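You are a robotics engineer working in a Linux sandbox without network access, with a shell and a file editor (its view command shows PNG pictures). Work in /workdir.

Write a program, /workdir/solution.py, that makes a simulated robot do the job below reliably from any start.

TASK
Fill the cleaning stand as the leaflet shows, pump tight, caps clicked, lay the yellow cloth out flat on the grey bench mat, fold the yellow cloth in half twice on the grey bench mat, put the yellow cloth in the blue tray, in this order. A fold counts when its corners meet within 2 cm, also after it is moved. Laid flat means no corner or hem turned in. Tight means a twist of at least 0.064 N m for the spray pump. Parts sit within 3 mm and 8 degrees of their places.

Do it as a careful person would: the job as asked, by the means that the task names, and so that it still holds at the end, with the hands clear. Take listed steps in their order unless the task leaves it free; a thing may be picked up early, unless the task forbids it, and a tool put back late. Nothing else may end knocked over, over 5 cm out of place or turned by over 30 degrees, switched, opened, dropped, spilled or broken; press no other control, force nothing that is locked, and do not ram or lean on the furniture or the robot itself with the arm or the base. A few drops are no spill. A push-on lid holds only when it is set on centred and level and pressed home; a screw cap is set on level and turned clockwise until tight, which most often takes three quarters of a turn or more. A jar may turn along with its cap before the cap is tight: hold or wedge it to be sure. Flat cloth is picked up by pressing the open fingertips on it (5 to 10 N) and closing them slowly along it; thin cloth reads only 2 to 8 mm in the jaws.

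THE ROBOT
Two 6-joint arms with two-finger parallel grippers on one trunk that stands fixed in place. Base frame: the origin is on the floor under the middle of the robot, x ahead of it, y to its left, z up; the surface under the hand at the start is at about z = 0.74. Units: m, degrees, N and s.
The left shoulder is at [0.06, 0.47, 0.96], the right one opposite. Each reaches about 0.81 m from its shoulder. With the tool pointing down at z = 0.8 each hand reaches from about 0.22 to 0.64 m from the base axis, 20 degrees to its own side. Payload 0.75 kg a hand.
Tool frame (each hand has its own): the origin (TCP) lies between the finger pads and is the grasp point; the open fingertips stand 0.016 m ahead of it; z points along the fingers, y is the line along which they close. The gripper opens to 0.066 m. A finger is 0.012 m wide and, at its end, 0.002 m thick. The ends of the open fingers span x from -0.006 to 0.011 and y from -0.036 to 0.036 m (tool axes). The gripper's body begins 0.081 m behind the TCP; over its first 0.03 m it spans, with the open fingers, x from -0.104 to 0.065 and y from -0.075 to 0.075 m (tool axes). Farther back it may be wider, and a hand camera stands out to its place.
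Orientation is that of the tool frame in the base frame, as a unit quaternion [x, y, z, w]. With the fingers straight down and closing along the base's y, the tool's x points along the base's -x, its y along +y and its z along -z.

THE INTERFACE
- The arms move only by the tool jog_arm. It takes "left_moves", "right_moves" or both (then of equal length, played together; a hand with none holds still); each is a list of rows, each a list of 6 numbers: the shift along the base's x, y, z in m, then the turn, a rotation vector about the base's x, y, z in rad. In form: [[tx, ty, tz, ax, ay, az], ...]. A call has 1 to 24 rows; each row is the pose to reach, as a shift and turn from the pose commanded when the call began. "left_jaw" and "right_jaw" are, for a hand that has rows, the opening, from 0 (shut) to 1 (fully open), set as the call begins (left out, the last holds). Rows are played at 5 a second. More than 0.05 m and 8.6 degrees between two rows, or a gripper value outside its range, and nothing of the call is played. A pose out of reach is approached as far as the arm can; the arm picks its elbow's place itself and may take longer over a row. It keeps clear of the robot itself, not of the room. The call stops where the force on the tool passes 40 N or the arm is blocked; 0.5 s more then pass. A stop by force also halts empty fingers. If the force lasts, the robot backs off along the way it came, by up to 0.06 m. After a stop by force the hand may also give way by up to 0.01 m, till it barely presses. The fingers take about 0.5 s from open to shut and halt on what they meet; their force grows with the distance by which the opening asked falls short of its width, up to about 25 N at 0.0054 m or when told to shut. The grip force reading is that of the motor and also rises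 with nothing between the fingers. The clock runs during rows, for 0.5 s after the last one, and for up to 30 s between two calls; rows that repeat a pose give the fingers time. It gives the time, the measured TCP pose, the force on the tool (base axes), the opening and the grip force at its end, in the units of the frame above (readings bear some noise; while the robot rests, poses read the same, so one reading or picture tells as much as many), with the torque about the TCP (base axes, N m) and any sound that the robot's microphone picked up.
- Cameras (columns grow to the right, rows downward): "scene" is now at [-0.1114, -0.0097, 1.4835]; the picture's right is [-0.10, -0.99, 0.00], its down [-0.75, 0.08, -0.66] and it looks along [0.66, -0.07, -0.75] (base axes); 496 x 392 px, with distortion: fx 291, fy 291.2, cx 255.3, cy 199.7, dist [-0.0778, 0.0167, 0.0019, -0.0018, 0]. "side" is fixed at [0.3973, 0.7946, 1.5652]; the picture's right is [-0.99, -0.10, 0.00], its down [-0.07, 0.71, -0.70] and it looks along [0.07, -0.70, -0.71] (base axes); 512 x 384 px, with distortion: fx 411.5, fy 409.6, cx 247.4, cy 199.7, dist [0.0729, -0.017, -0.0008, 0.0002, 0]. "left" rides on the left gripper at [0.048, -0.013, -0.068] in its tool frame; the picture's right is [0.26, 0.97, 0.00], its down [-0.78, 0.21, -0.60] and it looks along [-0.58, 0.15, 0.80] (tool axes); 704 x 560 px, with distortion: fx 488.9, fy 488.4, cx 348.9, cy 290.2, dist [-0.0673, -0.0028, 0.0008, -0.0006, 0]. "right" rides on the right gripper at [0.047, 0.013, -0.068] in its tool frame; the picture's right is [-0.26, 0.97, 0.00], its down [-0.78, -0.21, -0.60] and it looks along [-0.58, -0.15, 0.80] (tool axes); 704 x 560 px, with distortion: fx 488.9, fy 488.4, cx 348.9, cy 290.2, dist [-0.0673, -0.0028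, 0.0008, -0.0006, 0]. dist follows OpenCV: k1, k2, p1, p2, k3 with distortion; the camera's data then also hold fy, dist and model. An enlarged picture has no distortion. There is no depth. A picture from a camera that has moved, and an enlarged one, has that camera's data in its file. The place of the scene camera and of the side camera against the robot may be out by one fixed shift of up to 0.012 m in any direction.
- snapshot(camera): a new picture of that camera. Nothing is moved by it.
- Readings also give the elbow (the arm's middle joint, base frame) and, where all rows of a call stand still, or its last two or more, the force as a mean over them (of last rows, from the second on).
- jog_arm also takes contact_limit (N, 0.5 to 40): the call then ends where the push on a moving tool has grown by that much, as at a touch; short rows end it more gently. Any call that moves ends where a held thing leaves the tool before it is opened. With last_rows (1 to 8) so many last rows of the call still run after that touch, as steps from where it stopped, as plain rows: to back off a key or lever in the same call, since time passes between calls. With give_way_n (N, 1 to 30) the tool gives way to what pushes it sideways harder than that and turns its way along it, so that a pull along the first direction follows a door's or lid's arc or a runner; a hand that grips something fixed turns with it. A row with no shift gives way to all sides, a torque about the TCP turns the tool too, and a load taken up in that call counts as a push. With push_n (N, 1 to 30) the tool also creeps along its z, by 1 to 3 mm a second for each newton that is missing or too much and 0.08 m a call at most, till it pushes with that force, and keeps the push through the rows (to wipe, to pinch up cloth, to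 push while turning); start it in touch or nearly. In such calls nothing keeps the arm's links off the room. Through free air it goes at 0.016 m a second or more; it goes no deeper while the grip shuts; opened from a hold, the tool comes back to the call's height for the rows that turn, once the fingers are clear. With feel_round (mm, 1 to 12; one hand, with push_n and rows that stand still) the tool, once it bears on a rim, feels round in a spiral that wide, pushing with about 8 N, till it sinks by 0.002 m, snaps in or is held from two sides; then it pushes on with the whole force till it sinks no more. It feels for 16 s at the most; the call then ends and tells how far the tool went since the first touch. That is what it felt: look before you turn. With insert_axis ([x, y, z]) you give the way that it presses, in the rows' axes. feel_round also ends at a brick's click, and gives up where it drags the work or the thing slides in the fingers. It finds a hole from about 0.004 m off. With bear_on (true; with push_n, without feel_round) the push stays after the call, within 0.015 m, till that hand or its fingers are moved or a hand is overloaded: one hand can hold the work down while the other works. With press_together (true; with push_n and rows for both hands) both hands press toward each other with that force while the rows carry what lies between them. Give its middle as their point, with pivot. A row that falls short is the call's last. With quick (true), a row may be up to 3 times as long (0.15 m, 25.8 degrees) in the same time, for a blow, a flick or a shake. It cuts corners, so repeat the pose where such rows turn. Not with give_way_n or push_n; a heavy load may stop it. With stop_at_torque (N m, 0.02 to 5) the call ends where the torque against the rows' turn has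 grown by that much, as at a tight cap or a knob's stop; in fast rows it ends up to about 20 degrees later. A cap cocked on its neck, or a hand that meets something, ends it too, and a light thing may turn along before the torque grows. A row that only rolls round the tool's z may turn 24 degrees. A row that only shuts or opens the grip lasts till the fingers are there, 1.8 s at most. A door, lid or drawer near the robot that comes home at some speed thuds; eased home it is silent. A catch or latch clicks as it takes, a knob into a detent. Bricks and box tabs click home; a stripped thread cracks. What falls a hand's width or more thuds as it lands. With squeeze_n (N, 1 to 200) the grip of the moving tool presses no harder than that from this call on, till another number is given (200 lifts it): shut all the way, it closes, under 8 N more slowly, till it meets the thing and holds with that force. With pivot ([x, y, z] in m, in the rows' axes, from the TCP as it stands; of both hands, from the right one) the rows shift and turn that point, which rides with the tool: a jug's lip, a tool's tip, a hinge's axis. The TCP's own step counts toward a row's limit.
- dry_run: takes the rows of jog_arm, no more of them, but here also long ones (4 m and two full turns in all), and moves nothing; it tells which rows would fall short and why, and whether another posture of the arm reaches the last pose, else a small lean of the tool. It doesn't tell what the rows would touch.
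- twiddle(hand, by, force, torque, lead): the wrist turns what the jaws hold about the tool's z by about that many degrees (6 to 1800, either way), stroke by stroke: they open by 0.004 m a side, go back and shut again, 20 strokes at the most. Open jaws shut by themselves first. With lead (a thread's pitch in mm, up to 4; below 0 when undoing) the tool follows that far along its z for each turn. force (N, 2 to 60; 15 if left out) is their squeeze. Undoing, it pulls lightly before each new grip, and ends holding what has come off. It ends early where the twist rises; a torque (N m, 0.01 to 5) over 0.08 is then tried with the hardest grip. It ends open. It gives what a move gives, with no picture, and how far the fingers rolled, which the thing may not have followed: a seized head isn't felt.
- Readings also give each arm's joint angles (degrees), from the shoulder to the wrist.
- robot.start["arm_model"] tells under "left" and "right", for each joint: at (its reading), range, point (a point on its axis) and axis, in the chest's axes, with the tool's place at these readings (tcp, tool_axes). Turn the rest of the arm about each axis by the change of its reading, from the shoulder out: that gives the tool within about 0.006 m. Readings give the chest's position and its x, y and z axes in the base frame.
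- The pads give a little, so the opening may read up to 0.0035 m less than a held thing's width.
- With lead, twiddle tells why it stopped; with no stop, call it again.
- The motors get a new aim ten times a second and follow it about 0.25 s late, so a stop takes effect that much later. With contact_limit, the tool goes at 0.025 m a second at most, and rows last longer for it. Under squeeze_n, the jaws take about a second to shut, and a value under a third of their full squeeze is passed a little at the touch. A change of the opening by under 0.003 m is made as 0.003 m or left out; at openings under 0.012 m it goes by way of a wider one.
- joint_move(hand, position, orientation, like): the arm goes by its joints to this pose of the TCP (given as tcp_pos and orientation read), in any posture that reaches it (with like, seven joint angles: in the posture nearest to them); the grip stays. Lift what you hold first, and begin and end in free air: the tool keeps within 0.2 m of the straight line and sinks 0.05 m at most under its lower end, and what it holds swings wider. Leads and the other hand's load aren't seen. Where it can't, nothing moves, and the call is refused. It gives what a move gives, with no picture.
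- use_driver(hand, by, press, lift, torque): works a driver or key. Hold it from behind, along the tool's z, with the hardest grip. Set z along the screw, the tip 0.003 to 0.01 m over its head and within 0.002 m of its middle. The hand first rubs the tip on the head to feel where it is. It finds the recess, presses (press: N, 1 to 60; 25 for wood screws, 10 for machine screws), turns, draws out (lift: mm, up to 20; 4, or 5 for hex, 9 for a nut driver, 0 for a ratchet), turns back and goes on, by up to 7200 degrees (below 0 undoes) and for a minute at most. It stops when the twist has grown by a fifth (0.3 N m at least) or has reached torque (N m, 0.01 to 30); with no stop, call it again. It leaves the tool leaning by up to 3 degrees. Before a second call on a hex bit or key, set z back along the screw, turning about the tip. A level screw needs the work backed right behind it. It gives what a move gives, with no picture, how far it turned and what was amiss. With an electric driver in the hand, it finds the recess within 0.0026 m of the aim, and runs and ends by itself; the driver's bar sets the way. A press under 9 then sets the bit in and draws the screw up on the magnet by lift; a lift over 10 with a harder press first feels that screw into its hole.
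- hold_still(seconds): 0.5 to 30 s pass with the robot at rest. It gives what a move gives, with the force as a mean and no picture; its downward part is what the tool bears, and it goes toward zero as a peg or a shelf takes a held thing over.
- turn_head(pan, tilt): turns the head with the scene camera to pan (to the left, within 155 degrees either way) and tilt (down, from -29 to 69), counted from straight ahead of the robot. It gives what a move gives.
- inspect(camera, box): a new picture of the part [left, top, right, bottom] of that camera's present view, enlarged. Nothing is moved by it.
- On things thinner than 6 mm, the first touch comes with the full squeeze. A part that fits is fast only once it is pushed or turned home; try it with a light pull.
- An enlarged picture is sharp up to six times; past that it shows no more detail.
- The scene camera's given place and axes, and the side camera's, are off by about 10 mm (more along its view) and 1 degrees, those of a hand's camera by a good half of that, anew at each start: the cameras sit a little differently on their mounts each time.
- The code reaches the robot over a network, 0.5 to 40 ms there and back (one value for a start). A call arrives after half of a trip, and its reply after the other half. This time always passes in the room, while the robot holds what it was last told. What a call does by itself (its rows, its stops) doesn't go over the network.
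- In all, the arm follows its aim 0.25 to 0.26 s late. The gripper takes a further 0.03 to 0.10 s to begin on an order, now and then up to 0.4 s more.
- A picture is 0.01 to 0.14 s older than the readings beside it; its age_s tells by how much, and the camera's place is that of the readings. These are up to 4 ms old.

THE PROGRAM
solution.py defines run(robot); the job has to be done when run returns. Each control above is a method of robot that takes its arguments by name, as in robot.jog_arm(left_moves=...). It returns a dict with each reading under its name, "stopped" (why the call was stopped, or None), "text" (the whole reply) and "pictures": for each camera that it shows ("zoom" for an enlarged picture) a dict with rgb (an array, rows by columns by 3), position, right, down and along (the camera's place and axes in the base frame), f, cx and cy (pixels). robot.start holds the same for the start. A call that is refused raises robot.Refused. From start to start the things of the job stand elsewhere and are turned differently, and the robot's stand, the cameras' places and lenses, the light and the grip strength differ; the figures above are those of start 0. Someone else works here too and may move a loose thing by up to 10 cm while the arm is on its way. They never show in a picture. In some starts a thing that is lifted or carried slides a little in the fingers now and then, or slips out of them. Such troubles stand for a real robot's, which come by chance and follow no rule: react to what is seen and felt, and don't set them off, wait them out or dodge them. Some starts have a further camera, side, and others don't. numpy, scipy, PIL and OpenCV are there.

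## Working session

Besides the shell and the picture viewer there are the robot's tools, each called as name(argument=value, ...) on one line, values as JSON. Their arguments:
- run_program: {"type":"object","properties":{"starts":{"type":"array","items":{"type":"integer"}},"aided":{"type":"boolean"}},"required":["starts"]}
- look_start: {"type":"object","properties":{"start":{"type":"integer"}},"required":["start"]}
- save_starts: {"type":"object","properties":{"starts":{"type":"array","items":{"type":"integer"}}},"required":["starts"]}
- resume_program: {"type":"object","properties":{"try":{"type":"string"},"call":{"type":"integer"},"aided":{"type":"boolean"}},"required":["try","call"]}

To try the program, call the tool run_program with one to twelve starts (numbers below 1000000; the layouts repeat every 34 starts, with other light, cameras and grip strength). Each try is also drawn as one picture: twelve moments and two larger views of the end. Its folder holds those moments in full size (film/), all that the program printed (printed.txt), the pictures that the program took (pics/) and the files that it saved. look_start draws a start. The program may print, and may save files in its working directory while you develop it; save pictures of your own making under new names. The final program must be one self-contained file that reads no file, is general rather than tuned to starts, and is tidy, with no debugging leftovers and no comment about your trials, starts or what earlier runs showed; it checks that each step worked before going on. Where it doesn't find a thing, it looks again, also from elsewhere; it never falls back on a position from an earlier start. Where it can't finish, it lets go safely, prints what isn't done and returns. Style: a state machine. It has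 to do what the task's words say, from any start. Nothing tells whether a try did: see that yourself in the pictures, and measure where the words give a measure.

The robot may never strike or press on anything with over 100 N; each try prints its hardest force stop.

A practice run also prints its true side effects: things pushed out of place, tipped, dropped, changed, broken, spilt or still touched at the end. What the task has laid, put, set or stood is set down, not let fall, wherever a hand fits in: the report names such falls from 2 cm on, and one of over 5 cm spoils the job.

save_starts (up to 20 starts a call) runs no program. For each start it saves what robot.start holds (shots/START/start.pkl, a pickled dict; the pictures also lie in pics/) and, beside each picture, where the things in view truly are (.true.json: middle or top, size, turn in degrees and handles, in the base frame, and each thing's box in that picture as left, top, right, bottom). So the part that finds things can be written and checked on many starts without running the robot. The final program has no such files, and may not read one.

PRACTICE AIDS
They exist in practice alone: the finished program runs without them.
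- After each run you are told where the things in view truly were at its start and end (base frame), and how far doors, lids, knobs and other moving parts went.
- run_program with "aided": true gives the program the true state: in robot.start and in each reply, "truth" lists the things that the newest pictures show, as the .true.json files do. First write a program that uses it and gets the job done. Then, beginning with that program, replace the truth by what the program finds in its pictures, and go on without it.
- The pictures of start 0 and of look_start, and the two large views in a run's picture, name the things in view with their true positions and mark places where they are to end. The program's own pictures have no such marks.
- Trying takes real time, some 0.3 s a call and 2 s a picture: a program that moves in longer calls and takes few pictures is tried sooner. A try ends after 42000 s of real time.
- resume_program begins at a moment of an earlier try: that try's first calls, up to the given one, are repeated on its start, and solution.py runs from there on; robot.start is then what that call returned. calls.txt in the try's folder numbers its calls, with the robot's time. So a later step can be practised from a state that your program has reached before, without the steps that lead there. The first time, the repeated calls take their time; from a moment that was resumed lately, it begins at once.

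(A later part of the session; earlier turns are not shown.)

View /tmp/m.png

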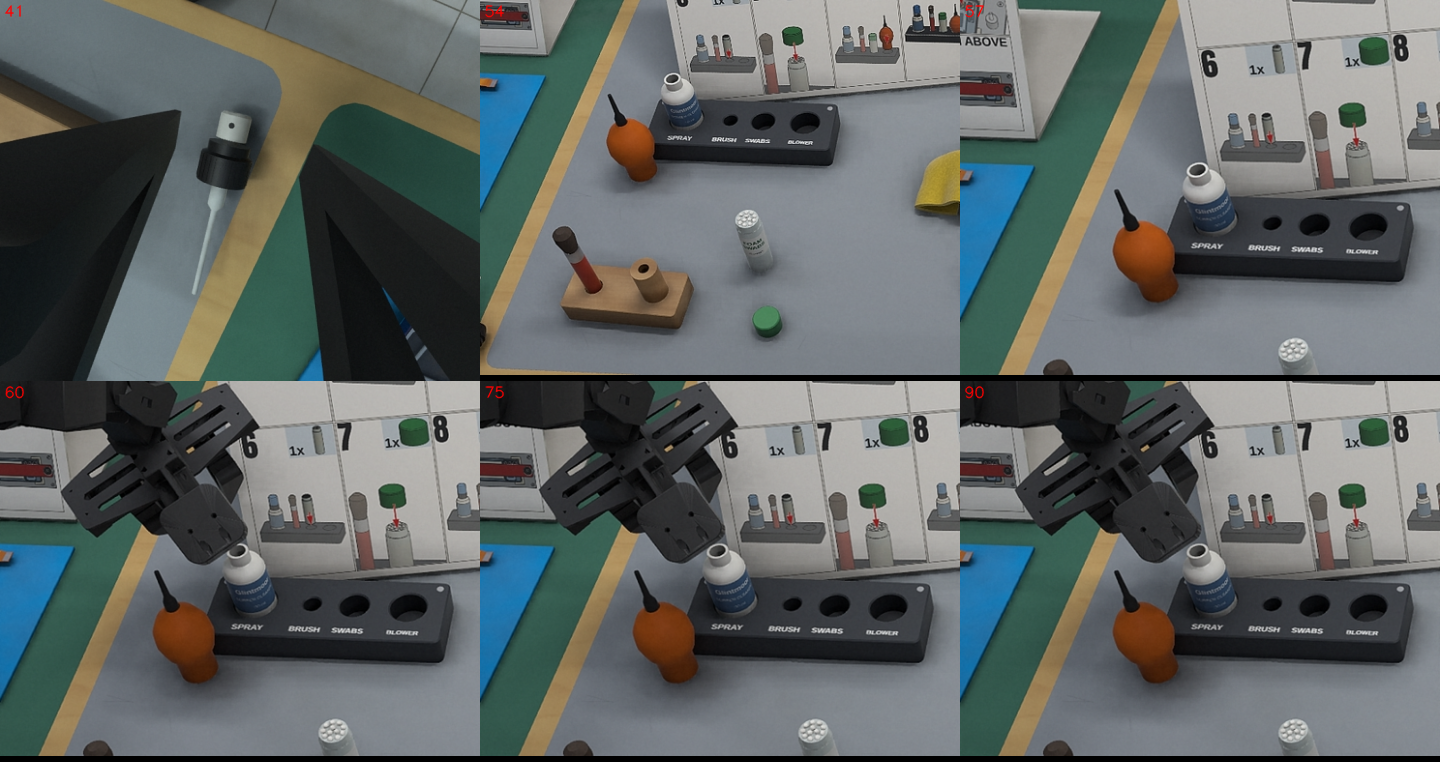

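```bash
cd /workdir/dev; grep -l "held thing left" ../runs/0*/notes.txt; cat t_plan.py | head -60; sed -n 1,58p ../parts/p60_see.py
```

```text
../runs/007_start18/notes.txt
../runs/007_start21/notes.txt
../runs/008_start15/notes.txt
../runs/013_start1/notes.txt
../runs/013_start10/notes.txt
../runs/013_start15/notes.txt
../runs/013_start16/notes.txt
../runs/013_start25/notes.txt
../runs/013_start38/notes.txt
../runs/013_start71/notes.txt
../runs/013_start8/notes.txt
../runs/014_start107/notes.txt
../runs/014_start108/notes.txt
../runs/014_start114/notes.txt
../runs/014_start116/notes.txt
../runs/014_start124/notes.txt
../runs/014_start126/notes.txt
../runs/014_start127/notes.txt
../runs/015_start34/notes.txt
../runs/015_start37/notes.txt
../runs/015_start39/notes.txt
../runs/015_start44/notes.txt
../runs/015_start48/notes.txt
../runs/015_start56/notes.txt
../runs/015_start59/notes.txt
../runs/015_start65/notes.txt
../runs/016_start35/notes.txt
../runs/016_start40/notes.txt
../runs/016_start46/notes.txt
../runs/016_start57/notes.txt
../runs/016_start61/notes.txt
../runs/016_start67/notes.txt
../runs/016_start73/notes.txt
../runs/016_start74/notes.txt
../runs/017_start102/notes.txt
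../runs/017_start141/notes.txt
../runs/017_start192/notes.txt
../runs/017_start62/notes.txt
../runs/017_start76/notes.txt
../runs/017_start78/notes.txt
../runs/017_start80/notes.txt
../runs/017_start83/notes.txt
"""plan the whole stand phase on all layouts, from the true places"""
from dv import *
from tab import truth
import time,sys
np.set_printoptions(precision=0,suppress=True,linewidth=200)
def layout(s):
    T=truth(s); b=Bench(None)
    tr=np.array(T['blue tray']['centre']) if 'blue tray' in T else np.array(T['grey bench mat']['top'])-[0.15,0.31,0]; tr[2]=TABLE
    b.things['stand']=Thing(FIXTURES['stand'][0],Pose(tr+[0.097,0.577,0],rot_z(-np.pi/2))); b.things['tray']=Thing(FIXTURES['tray'][0],Pose(tr,np.eye(3)))
    L=T.get('leaflet',dict(centre=tr+[0.28,0.5,0],yaw=-90)); yaw=(L['yaw']+90)*DEG; R=rot_z(yaw)@rot_y(-70*DEG)
    b.things['leaflet']=Thing(LEAFLET,Pose(at_height(L['centre'],0.8725)-0.048*heading(yaw),R))
    B=T['drilled block']; b.things['block']=Thing(FIXTURES['block'][0],Pose(at_height(B['centre'],TABLE),rot_z(B['yaw']*DEG)))
    b.things['post']=Thing(POST,Pose(at_height(2*np.array(B['centre'])-T['dust brush']['centre'],TABLE),np.eye(3)))
    for n,P in PARTS.items():
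        t=T[n]
        if n=='spray pump':
            p=Pose([0,0,TABLE],rot_z(t['yaw']*DEG))*P.rests[0].pose; p=p.shifted((t['centre']-p.world(UP*0.044))*[1,1,0])
        else: p=Pose(at_height(t['centre'],t['foot_top_z'][0]),np.eye(3))
        b.things[n]=Thing(P.shape,p)
    d=CELLS-tr; b.mat=(d[...,0]>-0.187)&(d[...,1]>-0.13)&(d[...,1]<0.755)
    m=np.zeros(b.mat.shape,np.uint8); C=np.array(T['yellow cloth']['corners']+T['yellow cloth']['own_corners'])
    cv2.fillConvexPoly(m,cv2.convexHull(np.rint((C[:,:2]-CELLS[0,0,:2])/CELL)[:,::-1].astype(np.int32)),1)
    b.heap=np.minimum(0.006*m+ndimage.distance_transform_edt(m)*CELL,0.055); return b,tr
if __name__=='__main__':
  for s in (map(int,sys.argv[1:]) if len(sys.argv)>1 else range(34)):
    b,tr=layout(s); F=Fitter(b); out='%2d %.2f '%(s,tr[1]); t0=time.time(); cur=dict(PARKED)
    for name in MOUNTS:
        out+='| '
        for k in range(3):
            try: t,d=F.plan(name)
            except Trouble as e: out+='FAIL '; d=True; break
            out+='%s%d/%d:%d '%(t.hand[0].upper(),round(angle_between(t.pick.tool.R[:,2],-UP)/DEG),round(angle_between(t.place.tool.R[:,2],-UP)/DEG),t.cost)
            try:
                F.planner.route(t.hand,cur[t.hand],t.pick.tool*HOVER,t.grip.opening(t.pick.gap))
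                F.planner.route(t.hand,t.pick.tool.shifted(UP*0.03),t.place.tool.shifted(UP*(0.025+entry_of(name)*d)),t.grip.width,t.grip)
            except Trouble as e: out+='NOROUTE '
            cur=dict(PARKED); cur[t.hand]=t.place.tool*HOVER
            b.things[name].pose=t.place.tool*t.grip.held
            if d: break
        b.things[name].pose=seat_of(name,b.things[MOUNTS[name][0]])
    print(out,'%.0fs'%(time.time()-t0),flush=True)
# ---------------------------------------------------------------- finding things

HUES = {"blue": (-0.47, 0.36, 0.13), "navy": (-0.25, 0.21, 0.1), "green": (-0.57, -0.42, 0.18),
        "orange": (0.74, -1.05, 0.25), "red": (0.9, -0.25, 0.22), "wood": (0.25, -0.31, 0.1),
        "yellow": (0.16, -1.0, 0.3)}
DARKNESS = {"dark": (-0.35, -0.7), "black": (-0.65, -1.05)}
CELL = 0.004
CELLS = np.stack(np.meshgrid(np.arange(0.14, 0.76, CELL), np.arange(-0.68, 0.68, CELL), [TABLE], indexing="ij"), -1)[:, :, 0]
MID_BENCH = CELLS[35:120:2, 80:260:2].reshape(-1, 3)


def cell_values(grid, points):
    """The values that a map of the bench's cells has under these points."""
    index = np.clip(np.rint((points[..., :2] - CELLS[0, 0, :2]) / CELL).astype(int), 0, np.array(grid.shape) - 1)
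    return grid[index[..., 0], index[..., 1]]


def ramp(values, low, high):
    return np.clip((values - low) / (high - low), 0, 1)


def tones(view):
    """Redness, blueness and brightness of each pixel, as logarithms against the grey mat."""
    if "tones" not in view.cache:
        rgb = cv2.GaussianBlur(view.rgb.astype(np.float32), (0, 0), 0.8)
        pixels = view.project(MID_BENCH)
        seen = view.pick(rgb, pixels[view.shows(pixels)])
        seen = seen[(seen.mean(1) > 70) & (np.ptp(seen, axis=1) < 0.22 * seen.mean(1))]
        mat = np.median(seen, 0) if len(seen) > 20 else np.full(3, 128, np.float32)
        red, green, blue = cv2.split(np.log(rgb / mat + 0.04))
        view.cache["tones"] = np.dstack([red - green, blue - green, np.maximum(np.maximum(red, green), blue)])
    return view.cache["tones"]


def likeness(tone, colour):
    """How well, from 0 to 1, these tones match that colour."""
    redness, blueness, bright = np.moveaxis(tone, -1, 0)
    if colour in HUES:
        red, blue, spread = HUES[colour]
        off = ((redness - red) ** 2 + (blueness - blue) ** 2) / (2 * spread ** 2)
        return np.exp(-off ** 2) * ramp(bright, -1.5, -1.1)
    tint = np.hypot(redness, blueness)
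    if colour in DARKNESS:
        return ramp(bright, *DARKNESS[colour]) * ramp(tint, 0.5, 0.3)
    brightness = {"white": ramp(bright, 0.08, 0.3), "grey": ramp(bright, -0.7, -0.4),
                  "dim": ramp(bright, 0, -0.2) * ramp(bright, -1.0, -0.7)}
    return brightness[colour] * ramp(tint, 0.2, 0.1)


def votes(views, cells, z, radius, colour):
    """For each of the cells, the share of the views that see that colour at that height over it."""
    total, count = np.zeros(cells.shape[:2]), np.full(cells.shape[:2], 0.1 + 0.02 * len(views))
    for view in views:
        points = cells + UP * z * MM
        if radius:
            points = points + unit((view.pose.p - cells) * [1, 1, 0]) * radius * MM
        pixels = view.project(points)
        shown = view.shows(pixels, 2)
```

```bash
cd /workdir/dev; python3 - <<'E'
import glob,re
for d in sorted(glob.glob('/workdir/runs/01[3-7]_start*')):
    st=''
    for l in open(d+'/notes.txt'):
        if 'STATE' in l: st=l.split('STATE')[1].strip()
        if '< jog_arm stopped' in l and 'held thing' in l and not st.startswith(('spread','fold','stow','recover')) : print(d.split('/')[-1],l[:14],st,end=' | ')
print()
E
grep -h "  width .* 13.2" ../runs/01[3-7]_start*/notes.txt | awk '{print $4}' | tr '\n' ' '; echo
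cat > t_a.py <<'E'
from dv import *
b=restored('/workdir/runs/017_start80/state/0039.pkl'); F=Fitter(b); P=F.planner; name='spray pump'
start=b.things[name].pose; end=Pose(b.seat(name).p,np.eye(3))
for cost,g in grips_between(name,start,end,False):
    for h in ['left']:
        s=P.stance(h,g,start,PICKING_GAPS,0.03); e=P.stance(h,g,end,LEAVING_GAPS,entry_of(name)+0.025,base='spray bottle')
        print(cost,round(g.height*1e3),g.held.R[:,2].round(2),'pick %.0f place %.0f'%(s.cost,e.cost), s.tool and s.tool.R[2,1].round(2))
t,d=F.plan(name); print(t.cost,d,t.grip.height,t.hand,(t.place.tool*t.grip.held).p)
E
python3 t_a.py
```

```text
013_start10 [98 143s]   <  tighten spray pump | 013_start10 [120 178s]   < tighten spray pump | 013_start10 [136 197s]   < tighten spray pump | 013_start10 [152 216s]   < tighten spray pump | 013_start10 [168 235s]   < tighten spray pump | 013_start38 [103 162s]   < tighten spray pump | 013_start71 [115 212s]   < tighten spray pump | 013_start8 [93 141s]   <  tighten spray pump | 013_start8 [152 241s]   < tighten spray pump | 013_start8 [168 262s]   < tighten spray pump | 014_start108 [129 181s]   < tighten spray pump | 014_start114 [137 221s]   < tighten spray pump | 014_start116 [146 213s]   < tighten spray pump | 014_start116 [160 235s]   < tighten spray pump | 016_start35 [124 190s]   < tighten spray pump | 016_start57 [30 43s]   < j fetch spray bottle | 016_start61 [109 160s]   < tighten spray pump | 017_start102 [147 182s]   < tighten spray pump | 017_start80 [44 68s]   < j fetch spray pump | 017_start83 [133 162s]   < tighten spray pump | 
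11.799999999999999 11.4 14.8 0.0 0.0 0.0 0.0 0.0 0.0 
0 64 [ 0.72  0.   -0.69] pick inf place 7 None
8 64 [ 0.62  0.   -0.79] pick inf place 6 None
8 64 [ 0.81  0.   -0.59] pick inf place 8 None
12 64 [-0.72  0.   -0.69] pick inf place 11 None
15 84 [ 0.72  0.   -0.69] pick inf place 7 None
16 64 [ 0.88  0.   -0.47] pick inf place 10 None
20 64 [-0.62  0.   -0.79] pick inf place 10 None
20 64 [-0.81  0.   -0.59] pick inf place 12 None
23 84 [ 0.62  0.   -0.79] pick inf place 7 None
23 84 [ 0.81  0.   -0.59] pick inf place 9 None
24 64 [ 0.94  0.   -0.34] pick inf place 18 None
27 84 [-0.72  0.   -0.69] pick inf place 11 None
28 64 [-0.88  0.   -0.47] pick inf place 13 None
31 84 [ 0.88  0.   -0.47] pick inf place 9 None
35 84 [-0.62  0.   -0.79] pick inf place 9 None
35 84 [-0.81  0.   -0.59] pick inf place 12 None
36 64 [-0.94  0.   -0.34] pick inf place 15 None
39 84 [ 0.94  0.   -0.34] pick inf place 11 None
43 84 [-0.88  0.   -0.47] pick inf place 13 None
51 84 [-0.94  0.   -0.34] pick inf place 14 None
94.0412124723136 False 0.084 left [ 0.29 -0.07  0.76]
```

```bash
cd /workdir/dev; cat > t_a.py <<'E'
from dv import *
b=restored('/workdir/runs/017_start80/state/0039.pkl'); F=Fitter(b); P=F.planner; name='spray pump'
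start=b.things[name].pose; mid=P.free_places(name)[0]
for cost,g in grips_between(name,start,mid,False):
    s=P.stance('left',g,start,PICKING_GAPS,0.03)
    upward=bearing(start.R.T@UP*np.sign(-g.held.R[2,0])); o=''
    for off in (-30,-15,0,15,30):
        tool=start*Pose(np.zeros(3),rot_z(upward+off*DEG))*g.held.inverse()
        o+=' %d%d%d/%d'%(*[within_reach('left',n) for n in (tool,tool.shifted(UP*.03),tool*HOVER)],min(b.arm_room('left',n,g.opening(.008),[name]) for n in (tool,tool*HOVER))*1e3)
    print(cost,round(g.height*1e3),g.held.R[:,2].round(2),'pick %.0f'%(s.cost), s.tool and s.tool.R[2,1].round(2),o)
E
python3 t_a.py; cat ../parts/p10_kin.py | sed -n 40,66p; grep -v "STATE choose" ../runs/016_start57/notes.txt | sed -n 3,24p | cut -c1-170; python3 t_part.py 016_start57 "spray bottle" 28 32
```

```text
0 64 [1. 0. 0.] pick inf None  111/-8 111/-9 010/-8 000/7 111/-2
0 64 [-1.  0. -0.] pick inf None  111/-9 111/-11 000/-9 001/-6 111/-6
15 84 [1. 0. 0.] pick inf None  111/-8 000/1 000/1 000/3 000/-6
15 84 [-1.  0. -0.] pick inf None  111/-8 001/-6 000/-6 000/-6 001/-6
20 64 [0.94 0.   0.34] pick 42 -0.26  111/-9 111/-9 111/-8 111/5 111/-4
20 64 [-0.94  0.    0.34] pick 51 0.26  111/-8 111/-7 000/-4 111/4 111/-5
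24 64 [ 0.91  0.   -0.41] pick inf None  000/-7 000/-6 000/-6 000/-6 000/-7
24 64 [-0.91  0.   -0.41] pick inf None  000/-7 000/-6 000/-6 000/-6 000/-6
35 84 [0.94 0.   0.34] pick 26 -0.26  111/-6 111/-7 111/-9 111/11 111/4
35 84 [-0.94  0.    0.34] pick 35 0.26  111/-6 111/-10 000/-6 111/11 111/3
39 84 [ 0.91  0.   -0.41] pick inf None  000/-6 000/-6 000/-6 000/-6 000/-6
39 84 [-0.91  0.   -0.41] pick inf None  000/-6 000/-6 000/-6 000/-6 000/-6
    elbow = np.arccos(min(1.0, max(-1.0, cosine)))
    waist = bearing(to_wrist)
    shoulder = (np.arctan2(np.hypot(*to_wrist[:2]), to_wrist[2])
                - np.arctan2(FOREARM * np.sin(elbow), UPPER_ARM + FOREARM * np.cos(elbow)))
    m = (rot_z(waist) @ rot_y(shoulder + elbow)).T @ pose.R
    return np.array([waist, shoulder, elbow, np.arctan2(m[1, 2], m[0, 2]),
                     np.arccos(min(1.0, max(-1.0, m[2, 2]))), np.arctan2(m[2, 1], -m[2, 0])])


def readings_of(hand, q):
    """The joint angles as the robot counts them."""
    side = -1 if hand == "left" else 1
    return np.array([side * q[0], q[1] - ELBOW_CRANK, 0, q[2] + ELBOW_CRANK, side * q[3], q[4], side * q[5]]) / DEG


def read_joints(hand, reply):
    """The motors' angles, from the joint readings and the tool pose reading together."""
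    a = np.array(reply[hand + "_joint angles"]) * DEG
    side = -1 if hand == "left" else 1
    q = np.array([side * a[0], a[1] + ELBOW_CRANK, a[3] - ELBOW_CRANK, side * a[4], a[5], side * a[6]])
    read = Pose(reply[hand + "_tcp_pos"], Rotation.from_quat(reply[hand + "_orientation"]).as_matrix())
    weights = np.repeat([1 / (0.25 * MM), 1 / (0.06 * DEG)], 3)
    rows = np.r_[jacobian(hand, q) * weights[:, None], np.eye(6) / (0.03 * DEG)]
    misses = np.r_[forward(hand, q).offset_to(read) * weights, np.zeros(6)]
    return q + np.linalg.lstsq(rows, misses, rcond=None)[0]


[25 23s] STATE fetch spray bottle
[27 38s]   hover spray bottle 0.902127659574468 [-0.16  0.4   0.46]
[28 40s]   at [-1.99 -1.83  0.86]
[29 42s]   width 31.9 33.6
[30 43s]   < jog_arm stopped in row 3 (left hand): the held thing left the tool; the commanded pose is now the measured one | stopped in row 3 (left hand): the held thing
[30 43s] Trouble in fetch: the move was stopped: stopped in row 3 (left hand): the held thing left the tool; the commanded pose is now the measured one.
[30 43s] STATE recover spray bottle
[32 44s]   in hand 0.613979057591623 [-19.5    0.04  18.41] 21.68444377967685
[44 56s] STATE fetch spray bottle
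[46 59s]   hover spray bottle 0.8893617021276595 [-0.71  0.67 -0.29]
[47 61s]   at [-0.88 -1.3   2.32]
[48 63s]   width 31.9 33.6
[49 64s] STATE mount spray bottle
[52 68s]   sight 0.8596491228070176 0.9411764705882353 [0.34 0.16 0.17] [-0.45 -0.25 -0.41]
[52 68s]   in hand 0.921875 [-0.8   0.05  0.95] 0.2835469642647109
[52 68s]   ranged [0.88 0.86] [ 0.44 -0.19 -0.51]
[53 70s]   caught [-0.3   0.5  -2.07]
[54 71s]   in [-0.48  0.78  0.75]
[58 73s]   mounted spray bottle 0.8072289156626506 [-0.71  0.03  1.25] 0.3748905183889119
[58 73s]   TRUE spray bottle ([0.549, 0.357, 0.786], 0, -146.0, [0.745, 0.827]) None
[58 73s] STATE fetch spray pump
[60 78s]   hover spray pump 0.8872549019607843 [ 0.73 -0.66 -1.62]
28 l 5  [457. 169. 795.] z [-0. -0. -1.] y [ 0.74  0.67 -0.  ] w 54.0 F [-10.5, 9.4, 3.4] | [0.446, 0.171, 0.781] 0 loc [ 9. -7. 14.]
29 l 2  [459. 166. 795.] z [ 0.01 -0.   -1.  ] y [0.74 0.67 0.  ] w 31.9 F [-5.9, 4.5, 3.2] | [0.448, 0.172, 0.781] 0 loc [12. -4. 14.]
30 l 3 stopped in row 3 (left hand): the held thing left the tool; the commanded pose is now the measured one [458. 167. 825.] z [ 0.01 -0.   -1.  ] y [0.74 0.67 0.  ] w 25.5 F [0.5, -0.4, -1.3] | [0.447, 0.174, 0.781] 2 loc [13. -3. 44.]
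31 l 1  [460. 166. 826.] z [ 0.01 -0.01 -1.  ] y [0.74 0.67 0.  ] w 25.5 F [-12.2, 11.4, 7.6] | [0.449, 0.173, 0.781] 2 loc [13. -3. 45.]
```

```bash
cd /workdir/dev; cat ed.py; python3 - <<'E'
from ed import *
# --- planner: the head of the pump is a last resort
sub('p70','grips += [(cost + 15 * k,','grips += [(cost + 40 * k,')
# --- fitter
sub('p75','''        self.hand, self.load, self.origin = "left", None, None
''','''        self.hand, self.load, self.origin, self.sighted = "left", None, None, None
''')
sub('p75','''    def plan(self, name):''','''    def steer(self, pose, step):
        """Go on to a pose from where the hand truly is; the joints keep the lead that they have."""
        lead = self.arm.aim - inverse(self.hand, self.arm.pose)
        aims = [inverse(self.hand, near) + lead for near in straight(self.hand, self.arm.pose, pose, step)]
        if stopped := self.cell.play({self.hand: aims}):
            raise Trouble("the move was stopped: " + stopped)
        return self.arm.pose.p - pose.p

    def plan(self, name):''')
sub('p75','''        found, seated = Thing(thing.shape, before), self.bench.is_by_seat(name)
''','''        self.bench.glimpses = views
        found, seated = Thing(thing.shape, before), self.bench.is_by_seat(name)
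''')
sub('p75','''        opening = self.arm.width
        self.cell.grip({self.hand: 0}, 2, squeeze_n=squeeze)
''','''        opening, self.cell.heard, self.bench.glimpses = self.arm.width, "", []
        self.cell.grip({self.hand: 0}, 2, squeeze_n=squeeze)
''')
sub('p75','''            self.let_go(opening)
            raise Trouble(f"the fingers did not close on the {grip.name}")''','''            self.let_go(opening)
            self.bench.glimpses = [self.cell.view(self.hand)]
            self.bench.forget(grip.name)
            raise Trouble(f"the fingers did not close on the {grip.name}")''')
cut('p75','    def check_hold(self):','    def carry(self, goal):','''    def has_lost_load(self):
        return self.arm.width < self.load.width * (0.78 if "left the tool" in self.cell.heard else 0.4)

    def check_hold(self):
        if self.has_lost_load():
            raise Trouble(f"the {self.load.name} has slipped out of the fingers")

''')
sub('p75','''        grip, origin, self.origin = self.load, self.origin, None
''','''        grip, origin, self.origin = self.load, self.origin, None
        if self.has_lost_load():
            self.let_go(grip.opening(0.012))
            self.bench.glimpses = [self.cell.view(self.hand)]
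            return
''')
cut('p75','    def sight_seat(self):','    def press_home(self, name):','''    def sight_seat(self):
        """Look at the held part and its seat together; returns the seat as the hand's camera has it."""
        bench, name = self.bench, self.load.name
        base_name = MOUNTS[name][0]
        base = bench.things[base_name]
        rim = seat_of(name, base).p + UP * entry_of(name)
        views = [self.cell.view(self.hand), self.cell.view("scene", rim + UP * 0.02, 0.07)]
        others = bench.others(base_name) + [Thing(PARTS[name].shape, self.arm.pose * self.load.held)]
        if base_name != "stand":
            note("  base", fit_edges(base, views, wobble(0.7 * MM, 0.5 * MM, 1 * DEG), others))
        near = Thing(base.shape, base.pose)
        near_edges = fit_edges(near, views[:1], twists(np.diag([1.5, 1.5, 0.5]) * MM), others)
        far = Thing(base.shape, near.pose)
        far_edges = fit_edges(far, views[1:], twists(views[1].pose.R.T[:2] * 2 * MM), others)
        note("  sight", near_edges, far_edges, (near.pose.p - base.pose.p) * 1e3, (far.pose.p - near.pose.p) * 1e3)
        if base_name == "stand" and max(near_edges, far_edges) < 0.4:
            raise Trouble("the stand is not where it was")
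        if not self.sighted or min(near_edges, far_edges) > 0.6:
            self.sighted = seat_of(name, near), near.pose.p - far.pose.p
        seat, head_error = self.sighted
        views[1].pose = views[1].pose.shifted(head_error)
        self.refit_load(views)
        self.range_load(*views)
        return seat

    def insert(self):
        """Lower the load into its seat; where it lands on the rim, lift it, look and try again.

        A part that lands on the rim tips toward the hole and takes the hand along, which shows the way.
        """
        entry, hint = entry_of(self.load.name), np.zeros(3)
        self.cell.heard, self.sighted = "", None
        for nudge in NUDGES:
            seat, width = self.sight_seat(), self.arm.width
            goal = self.tool_for(Pose(seat.p + nudge + hint, np.eye(3)))
            self.check_room(self.load.name, goal, -0.005)
            self.glide((goal.shifted(UP * (entry + 0.013)), 0.006))
            note("  above", goal.shifted(UP * (entry + 0.013)).offset_to(self.arm.pose)[:3] * 1e3)
            for above in (0.008, 0.005, 0.004, 0.004):
                off = self.steer(goal.shifted(UP * (entry + above)), 0.004)
                note("  steered", off * 1e3)
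                if length(off[:2]) < 0.8 * MM:
                    break
            off = self.steer(goal.shifted(UP * max(entry - 0.0075, 0.003)), 0.004)
            note("  caught", off * 1e3)
            if length(off[:2]) > 2 * MM:
                hint += unit(at_height(off, 0)) * 1.2 * MM
            if off[2] < 1.7 * MM and length(off[:2]) < 2.8 * MM:
                off = self.steer(goal.shifted(at_height(off, -0.0025)), 0.005)
                note("  in", off * 1e3, (self.arm.width - width) * 1e3)
                if off[2] < 0.0075 and self.arm.width > width - 0.002:
                    return seat
            self.glide((goal.shifted(UP * (entry + 0.022)), 0.008))
            self.check_hold()
        raise Trouble(f"the {self.load.name} does not go into its place")

''')
sub('p75','''    def tighten(self):
''','''    def shake_off(self):
        """Open the fingers as wide as there is room, for the collar may cling to a fingertip."""
        roomy = [width for width in (0.044, 0.048, 0.054)
                 if self.bench.arm_room(self.hand, self.arm.pose, width, ["spray pump", "spray bottle"]) > 0.001]
        self.cell.grip({self.hand: max(roomy, default=0.04)}, 2, squeeze_n=200)

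    def tighten(self):
''')
sub('p75','''            turned += done * STROKE_STEP
''','''            self.shake_off()
            turned += done * STROKE_STEP
''')
sub('p75','''                self.stuck += stiff - 0.5 * (free and stiff)
''','''                self.stuck += stiff - 0.5 * (free and stiff)
                self.shake_off()
''')
# --- bench
sub('p65','''        self.mounted = set()
        self.mat''','''        self.mounted = set()
        self.glimpses = []  # pictures from a hand's camera that may show what has gone amiss
        self.mat''')
sub('p65','''    def open_cells(self, but):
        """The cells on and beside the mat on which no other thing is known to stand."""
        allowed = ndimage.binary_dilation(self.mat, iterations=4) & IN_REACH''','''    def open_cells(self, but, margin):
        """The cells on the mat and within a margin round it on which no other thing is known to stand."""
        allowed = ndimage.binary_dilation(self.mat, iterations=round(margin / CELL)) & IN_REACH''')
sub('p65','def locate(self, name, views):','def locate(self, name, views, margin=0.016):')
sub('p65','self.open_cells(name), []','self.open_cells(name, margin), []')
sub('p65','''        self.things.pop(name, None)
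        self.mounted.discard(name)

    def on_seat''','''        self.things.pop(name, None)
        self.mounted.discard(name)
        for rider in [rider for rider in self.mounted if MOUNTS[rider][0] == name]:
            self.forget(rider)

    def on_seat''')
sub('p65','np.arange(-24, 25, 4)[:, None] * DEG','np.arange(-32, 33, 4)[:, None] * DEG')
sub('p65','''                thing, edges = other, rival
        return thing, edges
''','''                thing, edges = other, rival
        colour = colour_share(name, thing, views, others)
        note("  on seat", name, edges, colour)
        return thing, edges if colour is None or colour > 0.15 else 0.0
''')
cut('p65','    def is_by_seat(self, name):','    def refresh_fixtures','''    def has_seat(self, name):
        return MOUNTS[name][0] in self.mounted | {"stand"}

    def is_by_seat(self, name):
        thing = self.things[name]
        return self.has_seat(name) and not is_lying(thing) and length(thing.pose.p - self.seat(name).p) < 0.04

    def locate_on_seat(self, name, views):
        """Look whether a part is on its seat, be it ever so badly."""
        if not self.has_seat(name):
            return False
        thing, edges = self.on_seat(name, self.seat(name))
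        if edges < 0.58 or (colour_share(name, thing, views, self.others()) or 0) < 0.25:
            return False
        self.things[name] = thing
        if sits_right(name, thing, self.seat(name)):
            self.mounted.add(name)
        return True

''')
cut('p65','    def refresh(self, more_views=()):','    def room(self','''    def refresh(self, more_views=()):
        """Check that the things are where they were, and search for those that are not."""
        views, self.glimpses = self.overview() + self.glimpses + list(more_views), []
        self.refresh_fixtures(views)
        for name in PARTS:
            if name in self.things:
                thing, others = Thing(PARTS[name].shape, self.things[name].pose), self.others(name)
                share = colour_share(name, thing, views, others)
                if share is not None and share < 0.3 and fit_edges(thing, views, table_freedom(thing, 2 * MM), others) < 0.45:
                    note("  gone", name, share)
                    self.forget(name)
        for name in MOUNTS:
            if name not in self.things and not self.locate_on_seat(name, views):
                self.locate(name, views, 0.05 if len(views) > 3 else 0.016)

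''')
sub('p65','for right in (0.17, 0.46, 0.72)]','for right in (0.14, 0.44, 0.72)]')
# --- job
sub('p90','''            base = MOUNTS[name][0] if action == "mount" else name
            if not self.is_done(action, name) and base in self.bench.mounted | {"stand"} and self.may_try(action, name):''','''            ready = self.bench.has_seat(name) if action == "mount" else name in self.bench.mounted
            if ready and not self.is_done(action, name) and self.may_try(action, name):''')
sub('p90','''        self.resume = self.judge_cloth
        return self.judge_cloth

    def fetch''','''        return self.review_stand

    def review_stand(self):
        """Go on to the cloth if, with the hands out of the way, all that was mounted still shows in its place."""
        mounted = set(self.bench.mounted)
        self.fitter.park()
        self.bench.refresh()
        if self.bench.mounted == mounted:
            self.resume = self.judge_cloth
        return self.resume

    def fetch''')
sub('p90','''        if self.name not in bench.things:
            self.search()
        self.transfer''','''        if self.name not in bench.things or self.tries["mount", self.name] % 4 == 0:
            return self.search
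        self.transfer''')
sub('p90','''        self.fitter.park()
        stretch = (0.2, 0.45, 0.1, 0.65)[self.tries["mount", self.name] % 4]
        self.bench.refresh(self.bench.look_round(self.bench.mat_point(0.26, stretch)))
        if self.name not in self.bench.things:
            raise Trouble(f"the {self.name} is not in sight")
''','''        self.fitter.park()
        self.bench.forget(self.name)
        self.searches += 1
        self.bench.refresh(self.bench.look_round(self.bench.mat_point(0.26, (0.65, 0.2, 0.45, 0.1)[self.searches % 4])))
        if self.name not in self.bench.things:
            raise Trouble(f"the {self.name} is not in sight")
        return self.choose
''')
sub('p90','self.folds_made, self.cloth_done = 0, 0','self.searches, self.folds_made, self.cloth_done = 0, 0, 0')
sub('p90','"mount": 7,','"mount": 11,')
E
python3 -c "import build; compile(build.source(),'x','exec')"; python3 --version; cat mock.py | head -50
```

```text
def sub(f,a,b):
    f='/workdir/parts/'+[x for x in __import__('os').listdir('/workdir/parts') if x.startswith(f)][0]
    s=open(f).read(); assert s.count(a)==1,(f,s.count(a),a); open(f,'w').write(s.replace(a,b))
def cut(f,a,z,b):
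    """replace from a up to (not including) z"""
    f='/workdir/parts/'+[x for x in __import__('os').listdir('/workdir/parts') if x.startswith(f)][0]
    s=open(f).read(); assert s.count(a)==1,(f,s.count(a),a); i=s.index(a); j=s.index(z,i+1) if z else len(s); open(f,'w').write(s[:i]+b+s[j:])
Python 3.13.15
"""kinematic mock robot with a drawn cloth, to catch slips of the pen in the cloth code"""
from t_plan import *
import sys
class Mock:
    class Refused(Exception): pass
    def __init__(s):
        L=read_log('/workdir/runs/013_start1'); s.pics={c:dict(p) for c,p in L[0][1]['pics'].items()}
        s.pics['scene']=[dict(e['pics']['scene']) for n,e in L if n=='snapshot' and 'scene' in e['pics']][0]
        s.size={'scene':(496,392),'left':(704,560),'right':(704,560)}
        s.cmd=dict(PARKED); s.w=dict.fromkeys(HANDS,0.066); s.poly=None; s.t=0; s.n=0; s.truth={}; s.cal=Calibration()
        s.start=s.reply(); s.start['pictures']={c:s.pic(c) for c in s.size}
    def q(s,h):
        q=inverse(h,s.cmd[h]); return q+Arm.give(type('A',(),{'hand':h}),q)[0]
    def reply(s,**k):
        r=dict(stopped=None,text='',pictures={},t=s.t); s.n+=1
        for h in HANDS:
            q=s.q(h); P=forward(h,q); sd=-1 if h=='left' else 1
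            r.update({h+'_tcp_pos':P.p,h+'_orientation':Rotation.from_matrix(P.R).as_quat(),h+'_grip_width':s.w[h],h+'_contact_force':[0,0,0],h+'_wrist_torque':[0,0,0],
              h+'_joint angles':np.array([sd*q[0],q[1]-ELBOW_CRANK,0,q[2]+ELBOW_CRANK,sd*q[3],q[4],sd*q[5]])/DEG})
        r.update(k); return r
    def pic(s,c,box=None):
        p=dict(s.pics[c]); W,H=s.size[c]
        if box:
            k=W/(box[2]-box[0]); p.update(f=p['f']*k,fy=p['f']*k,cx=(p['cx']-box[0])*k,cy=(p['cy']-box[1])*k,dist=np.zeros(5))
        p['rgb']=np.full((H,W,3),128,np.uint8); bs=given_pose(p) if c=='scene' else s.q(c); v=View(p,c,bs,s.cal.camera_pose(c,bs))
        if s.poly is not None:
            pts=np.concatenate([np.linspace(a,b,40) for a,b in zip(s.poly,np.roll(s.poly,-1,0))]); pts=pts[v.pose.local(pts)[:,2]>0.02]
            if len(pts)>2: cv2.fillPoly(p['rgb'],[np.rint(np.clip(v.project(pts),-3000,3000)).astype(np.int32)],(220,190,60))
        return p
    def snapshot(s,camera): return s.reply(pictures={camera:s.pic(camera)})
    def inspect(s,camera,box): return s.reply(pictures={'zoom':s.pic(camera,box)})
    def joint_move(s,hand,position,orientation,like): s.cmd[hand]=Pose(position,Rotation.from_quat(orientation).as_matrix()); s.t+=2; return s.reply()
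    def jog_arm(s,**k):
        for h in HANDS:
            if h+'_moves' in k:
                M=np.array(k[h+'_moves']); P=s.cmd[h]; n=len(M); assert n<=24
                ps=[P]+[Pose(P.p+m[:3],turn(m[3:])@P.R) for m in M]
                for a,b in zip(ps,ps[1:]): d=a.offset_to(b); assert length(d[:3])<0.05 and length(d[3:])<8.6*DEG
                s.cmd[h]=ps[-1]
                if h+'_jaw' in k: s.w[h]=max(0.004,k[h+'_jaw']*0.066)
        s.t+=n/5+0.5; return s.reply()
if __name__=='__main__':
    np.set_printoptions(precision=1,suppress=True,linewidth=200)
    s=int(sys.argv[1]); M=Mock(); J=Job(M); b,tr=layout(s)
    for n in MOUNTS: b.things[n].pose=seat_of(n,b.things[MOUNTS[n][0]])
    J.bench.things,J.bench.mat=b.things,b.mat; F=J.folder; pl=F.work_place()+UP*0.004; X,Y=AHEAD,LEFT
    sol.note=lambda *a:print('%.0f'%M.t,*a) if len(sys.argv)>2 or a[0][:7] in('  SHAPE','  ACTIO','  FOLD','STATE','Trouble') else 0
    def rect(x0,x1,y0,y1): M.poly=np.array([pl+X*x0+Y*y1,pl+X*x0+Y*y0,pl+X*x1+Y*y0,pl+X*x1+Y*y1])
    def probe(tag,*a):
        if tag=='taken' and J.folds_made==1: M.poly=F.strip_places()[0]+UP*0.006
```

```bash
cd /workdir; ls; wc -l parts/*; ls dev
```

```text
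dev
out
parts
parts_013
parts_014
parts_015
parts_016
parts_017
pics
runs
shots
solution.py
start0
   210 parts/p00_base.py
    66 parts/p10_kin.py
    80 parts/p20_body.py
   166 parts/p30_calib.py
    62 parts/p31_fingers.py
   201 parts/p40_arm.py
   258 parts/p50_shapes.py
   151 parts/p55_things.py
   192 parts/p60_see.py
   203 parts/p65_bench.py
   142 parts/p70_plan.py
    41 parts/p72_mover.py
   372 parts/p75_stand.py
   120 parts/p80_outline.py
   565 parts/p85_cloth.py
   204 parts/p90_job.py
  3033 total
__pycache__
build.py
dv.py
e1.py
e10.py
e11.py
e2.py
e3.py
e4.py
e5.py
e6.py
e7.py
e8.py
e9.py
e_cloth.py
e_common.py
e_probe.py
ed.py
fit1.py
fit2.py
harness.py
kin.py
lib0.py
mk.py
mock.py
mock2.py
mock3.py
mont.py
pics.sh
replay.py
sfm.py
t_a.py
t_acc.py
t_acts.py
t_bite.py
t_cal.py
t_caught.py
t_cl.py
t_cl0.py
t_cl1.py
t_col.py
t_cor.py
t_cplan.py
t_crease.py
t_design.py
t_det.py
t_dump.py
t_ev.py
t_exp.py
t_f.py
t_f2.py
t_fing.py
t_fing2.py
t_fit.py
t_fit2.py
t_fit3.py
t_fit4.py
t_fit5.py
t_grip.py
t_hem.py
t_hem2.py
t_hist.py
t_inc.py
t_ins.py
t_ins2.py
t_ins3.py
t_judge.py
t_k.py
t_land.py
t_lay.py
t_lf.py
t_log.py
t_moved.py
t_oor.py
t_out.py
t_p2.py
t_p3.py
t_part.py
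t_pk.py
t_plan.py
t_prof.py
t_prof2.py
t_prof3.py
t_prof4.py
t_q.py
t_r8.py
t_seq.py
t_sp.py
t_sq.py
t_stat.py
t_stroke.py
t_surv.py
t_tau.py
t_tr.py
t_tr2.py
t_tray.py
t_tw.py
t_tw2.py
t_tz.py
t_view.py
t_x.py
t_y.py
t_z.py
tab.py
```

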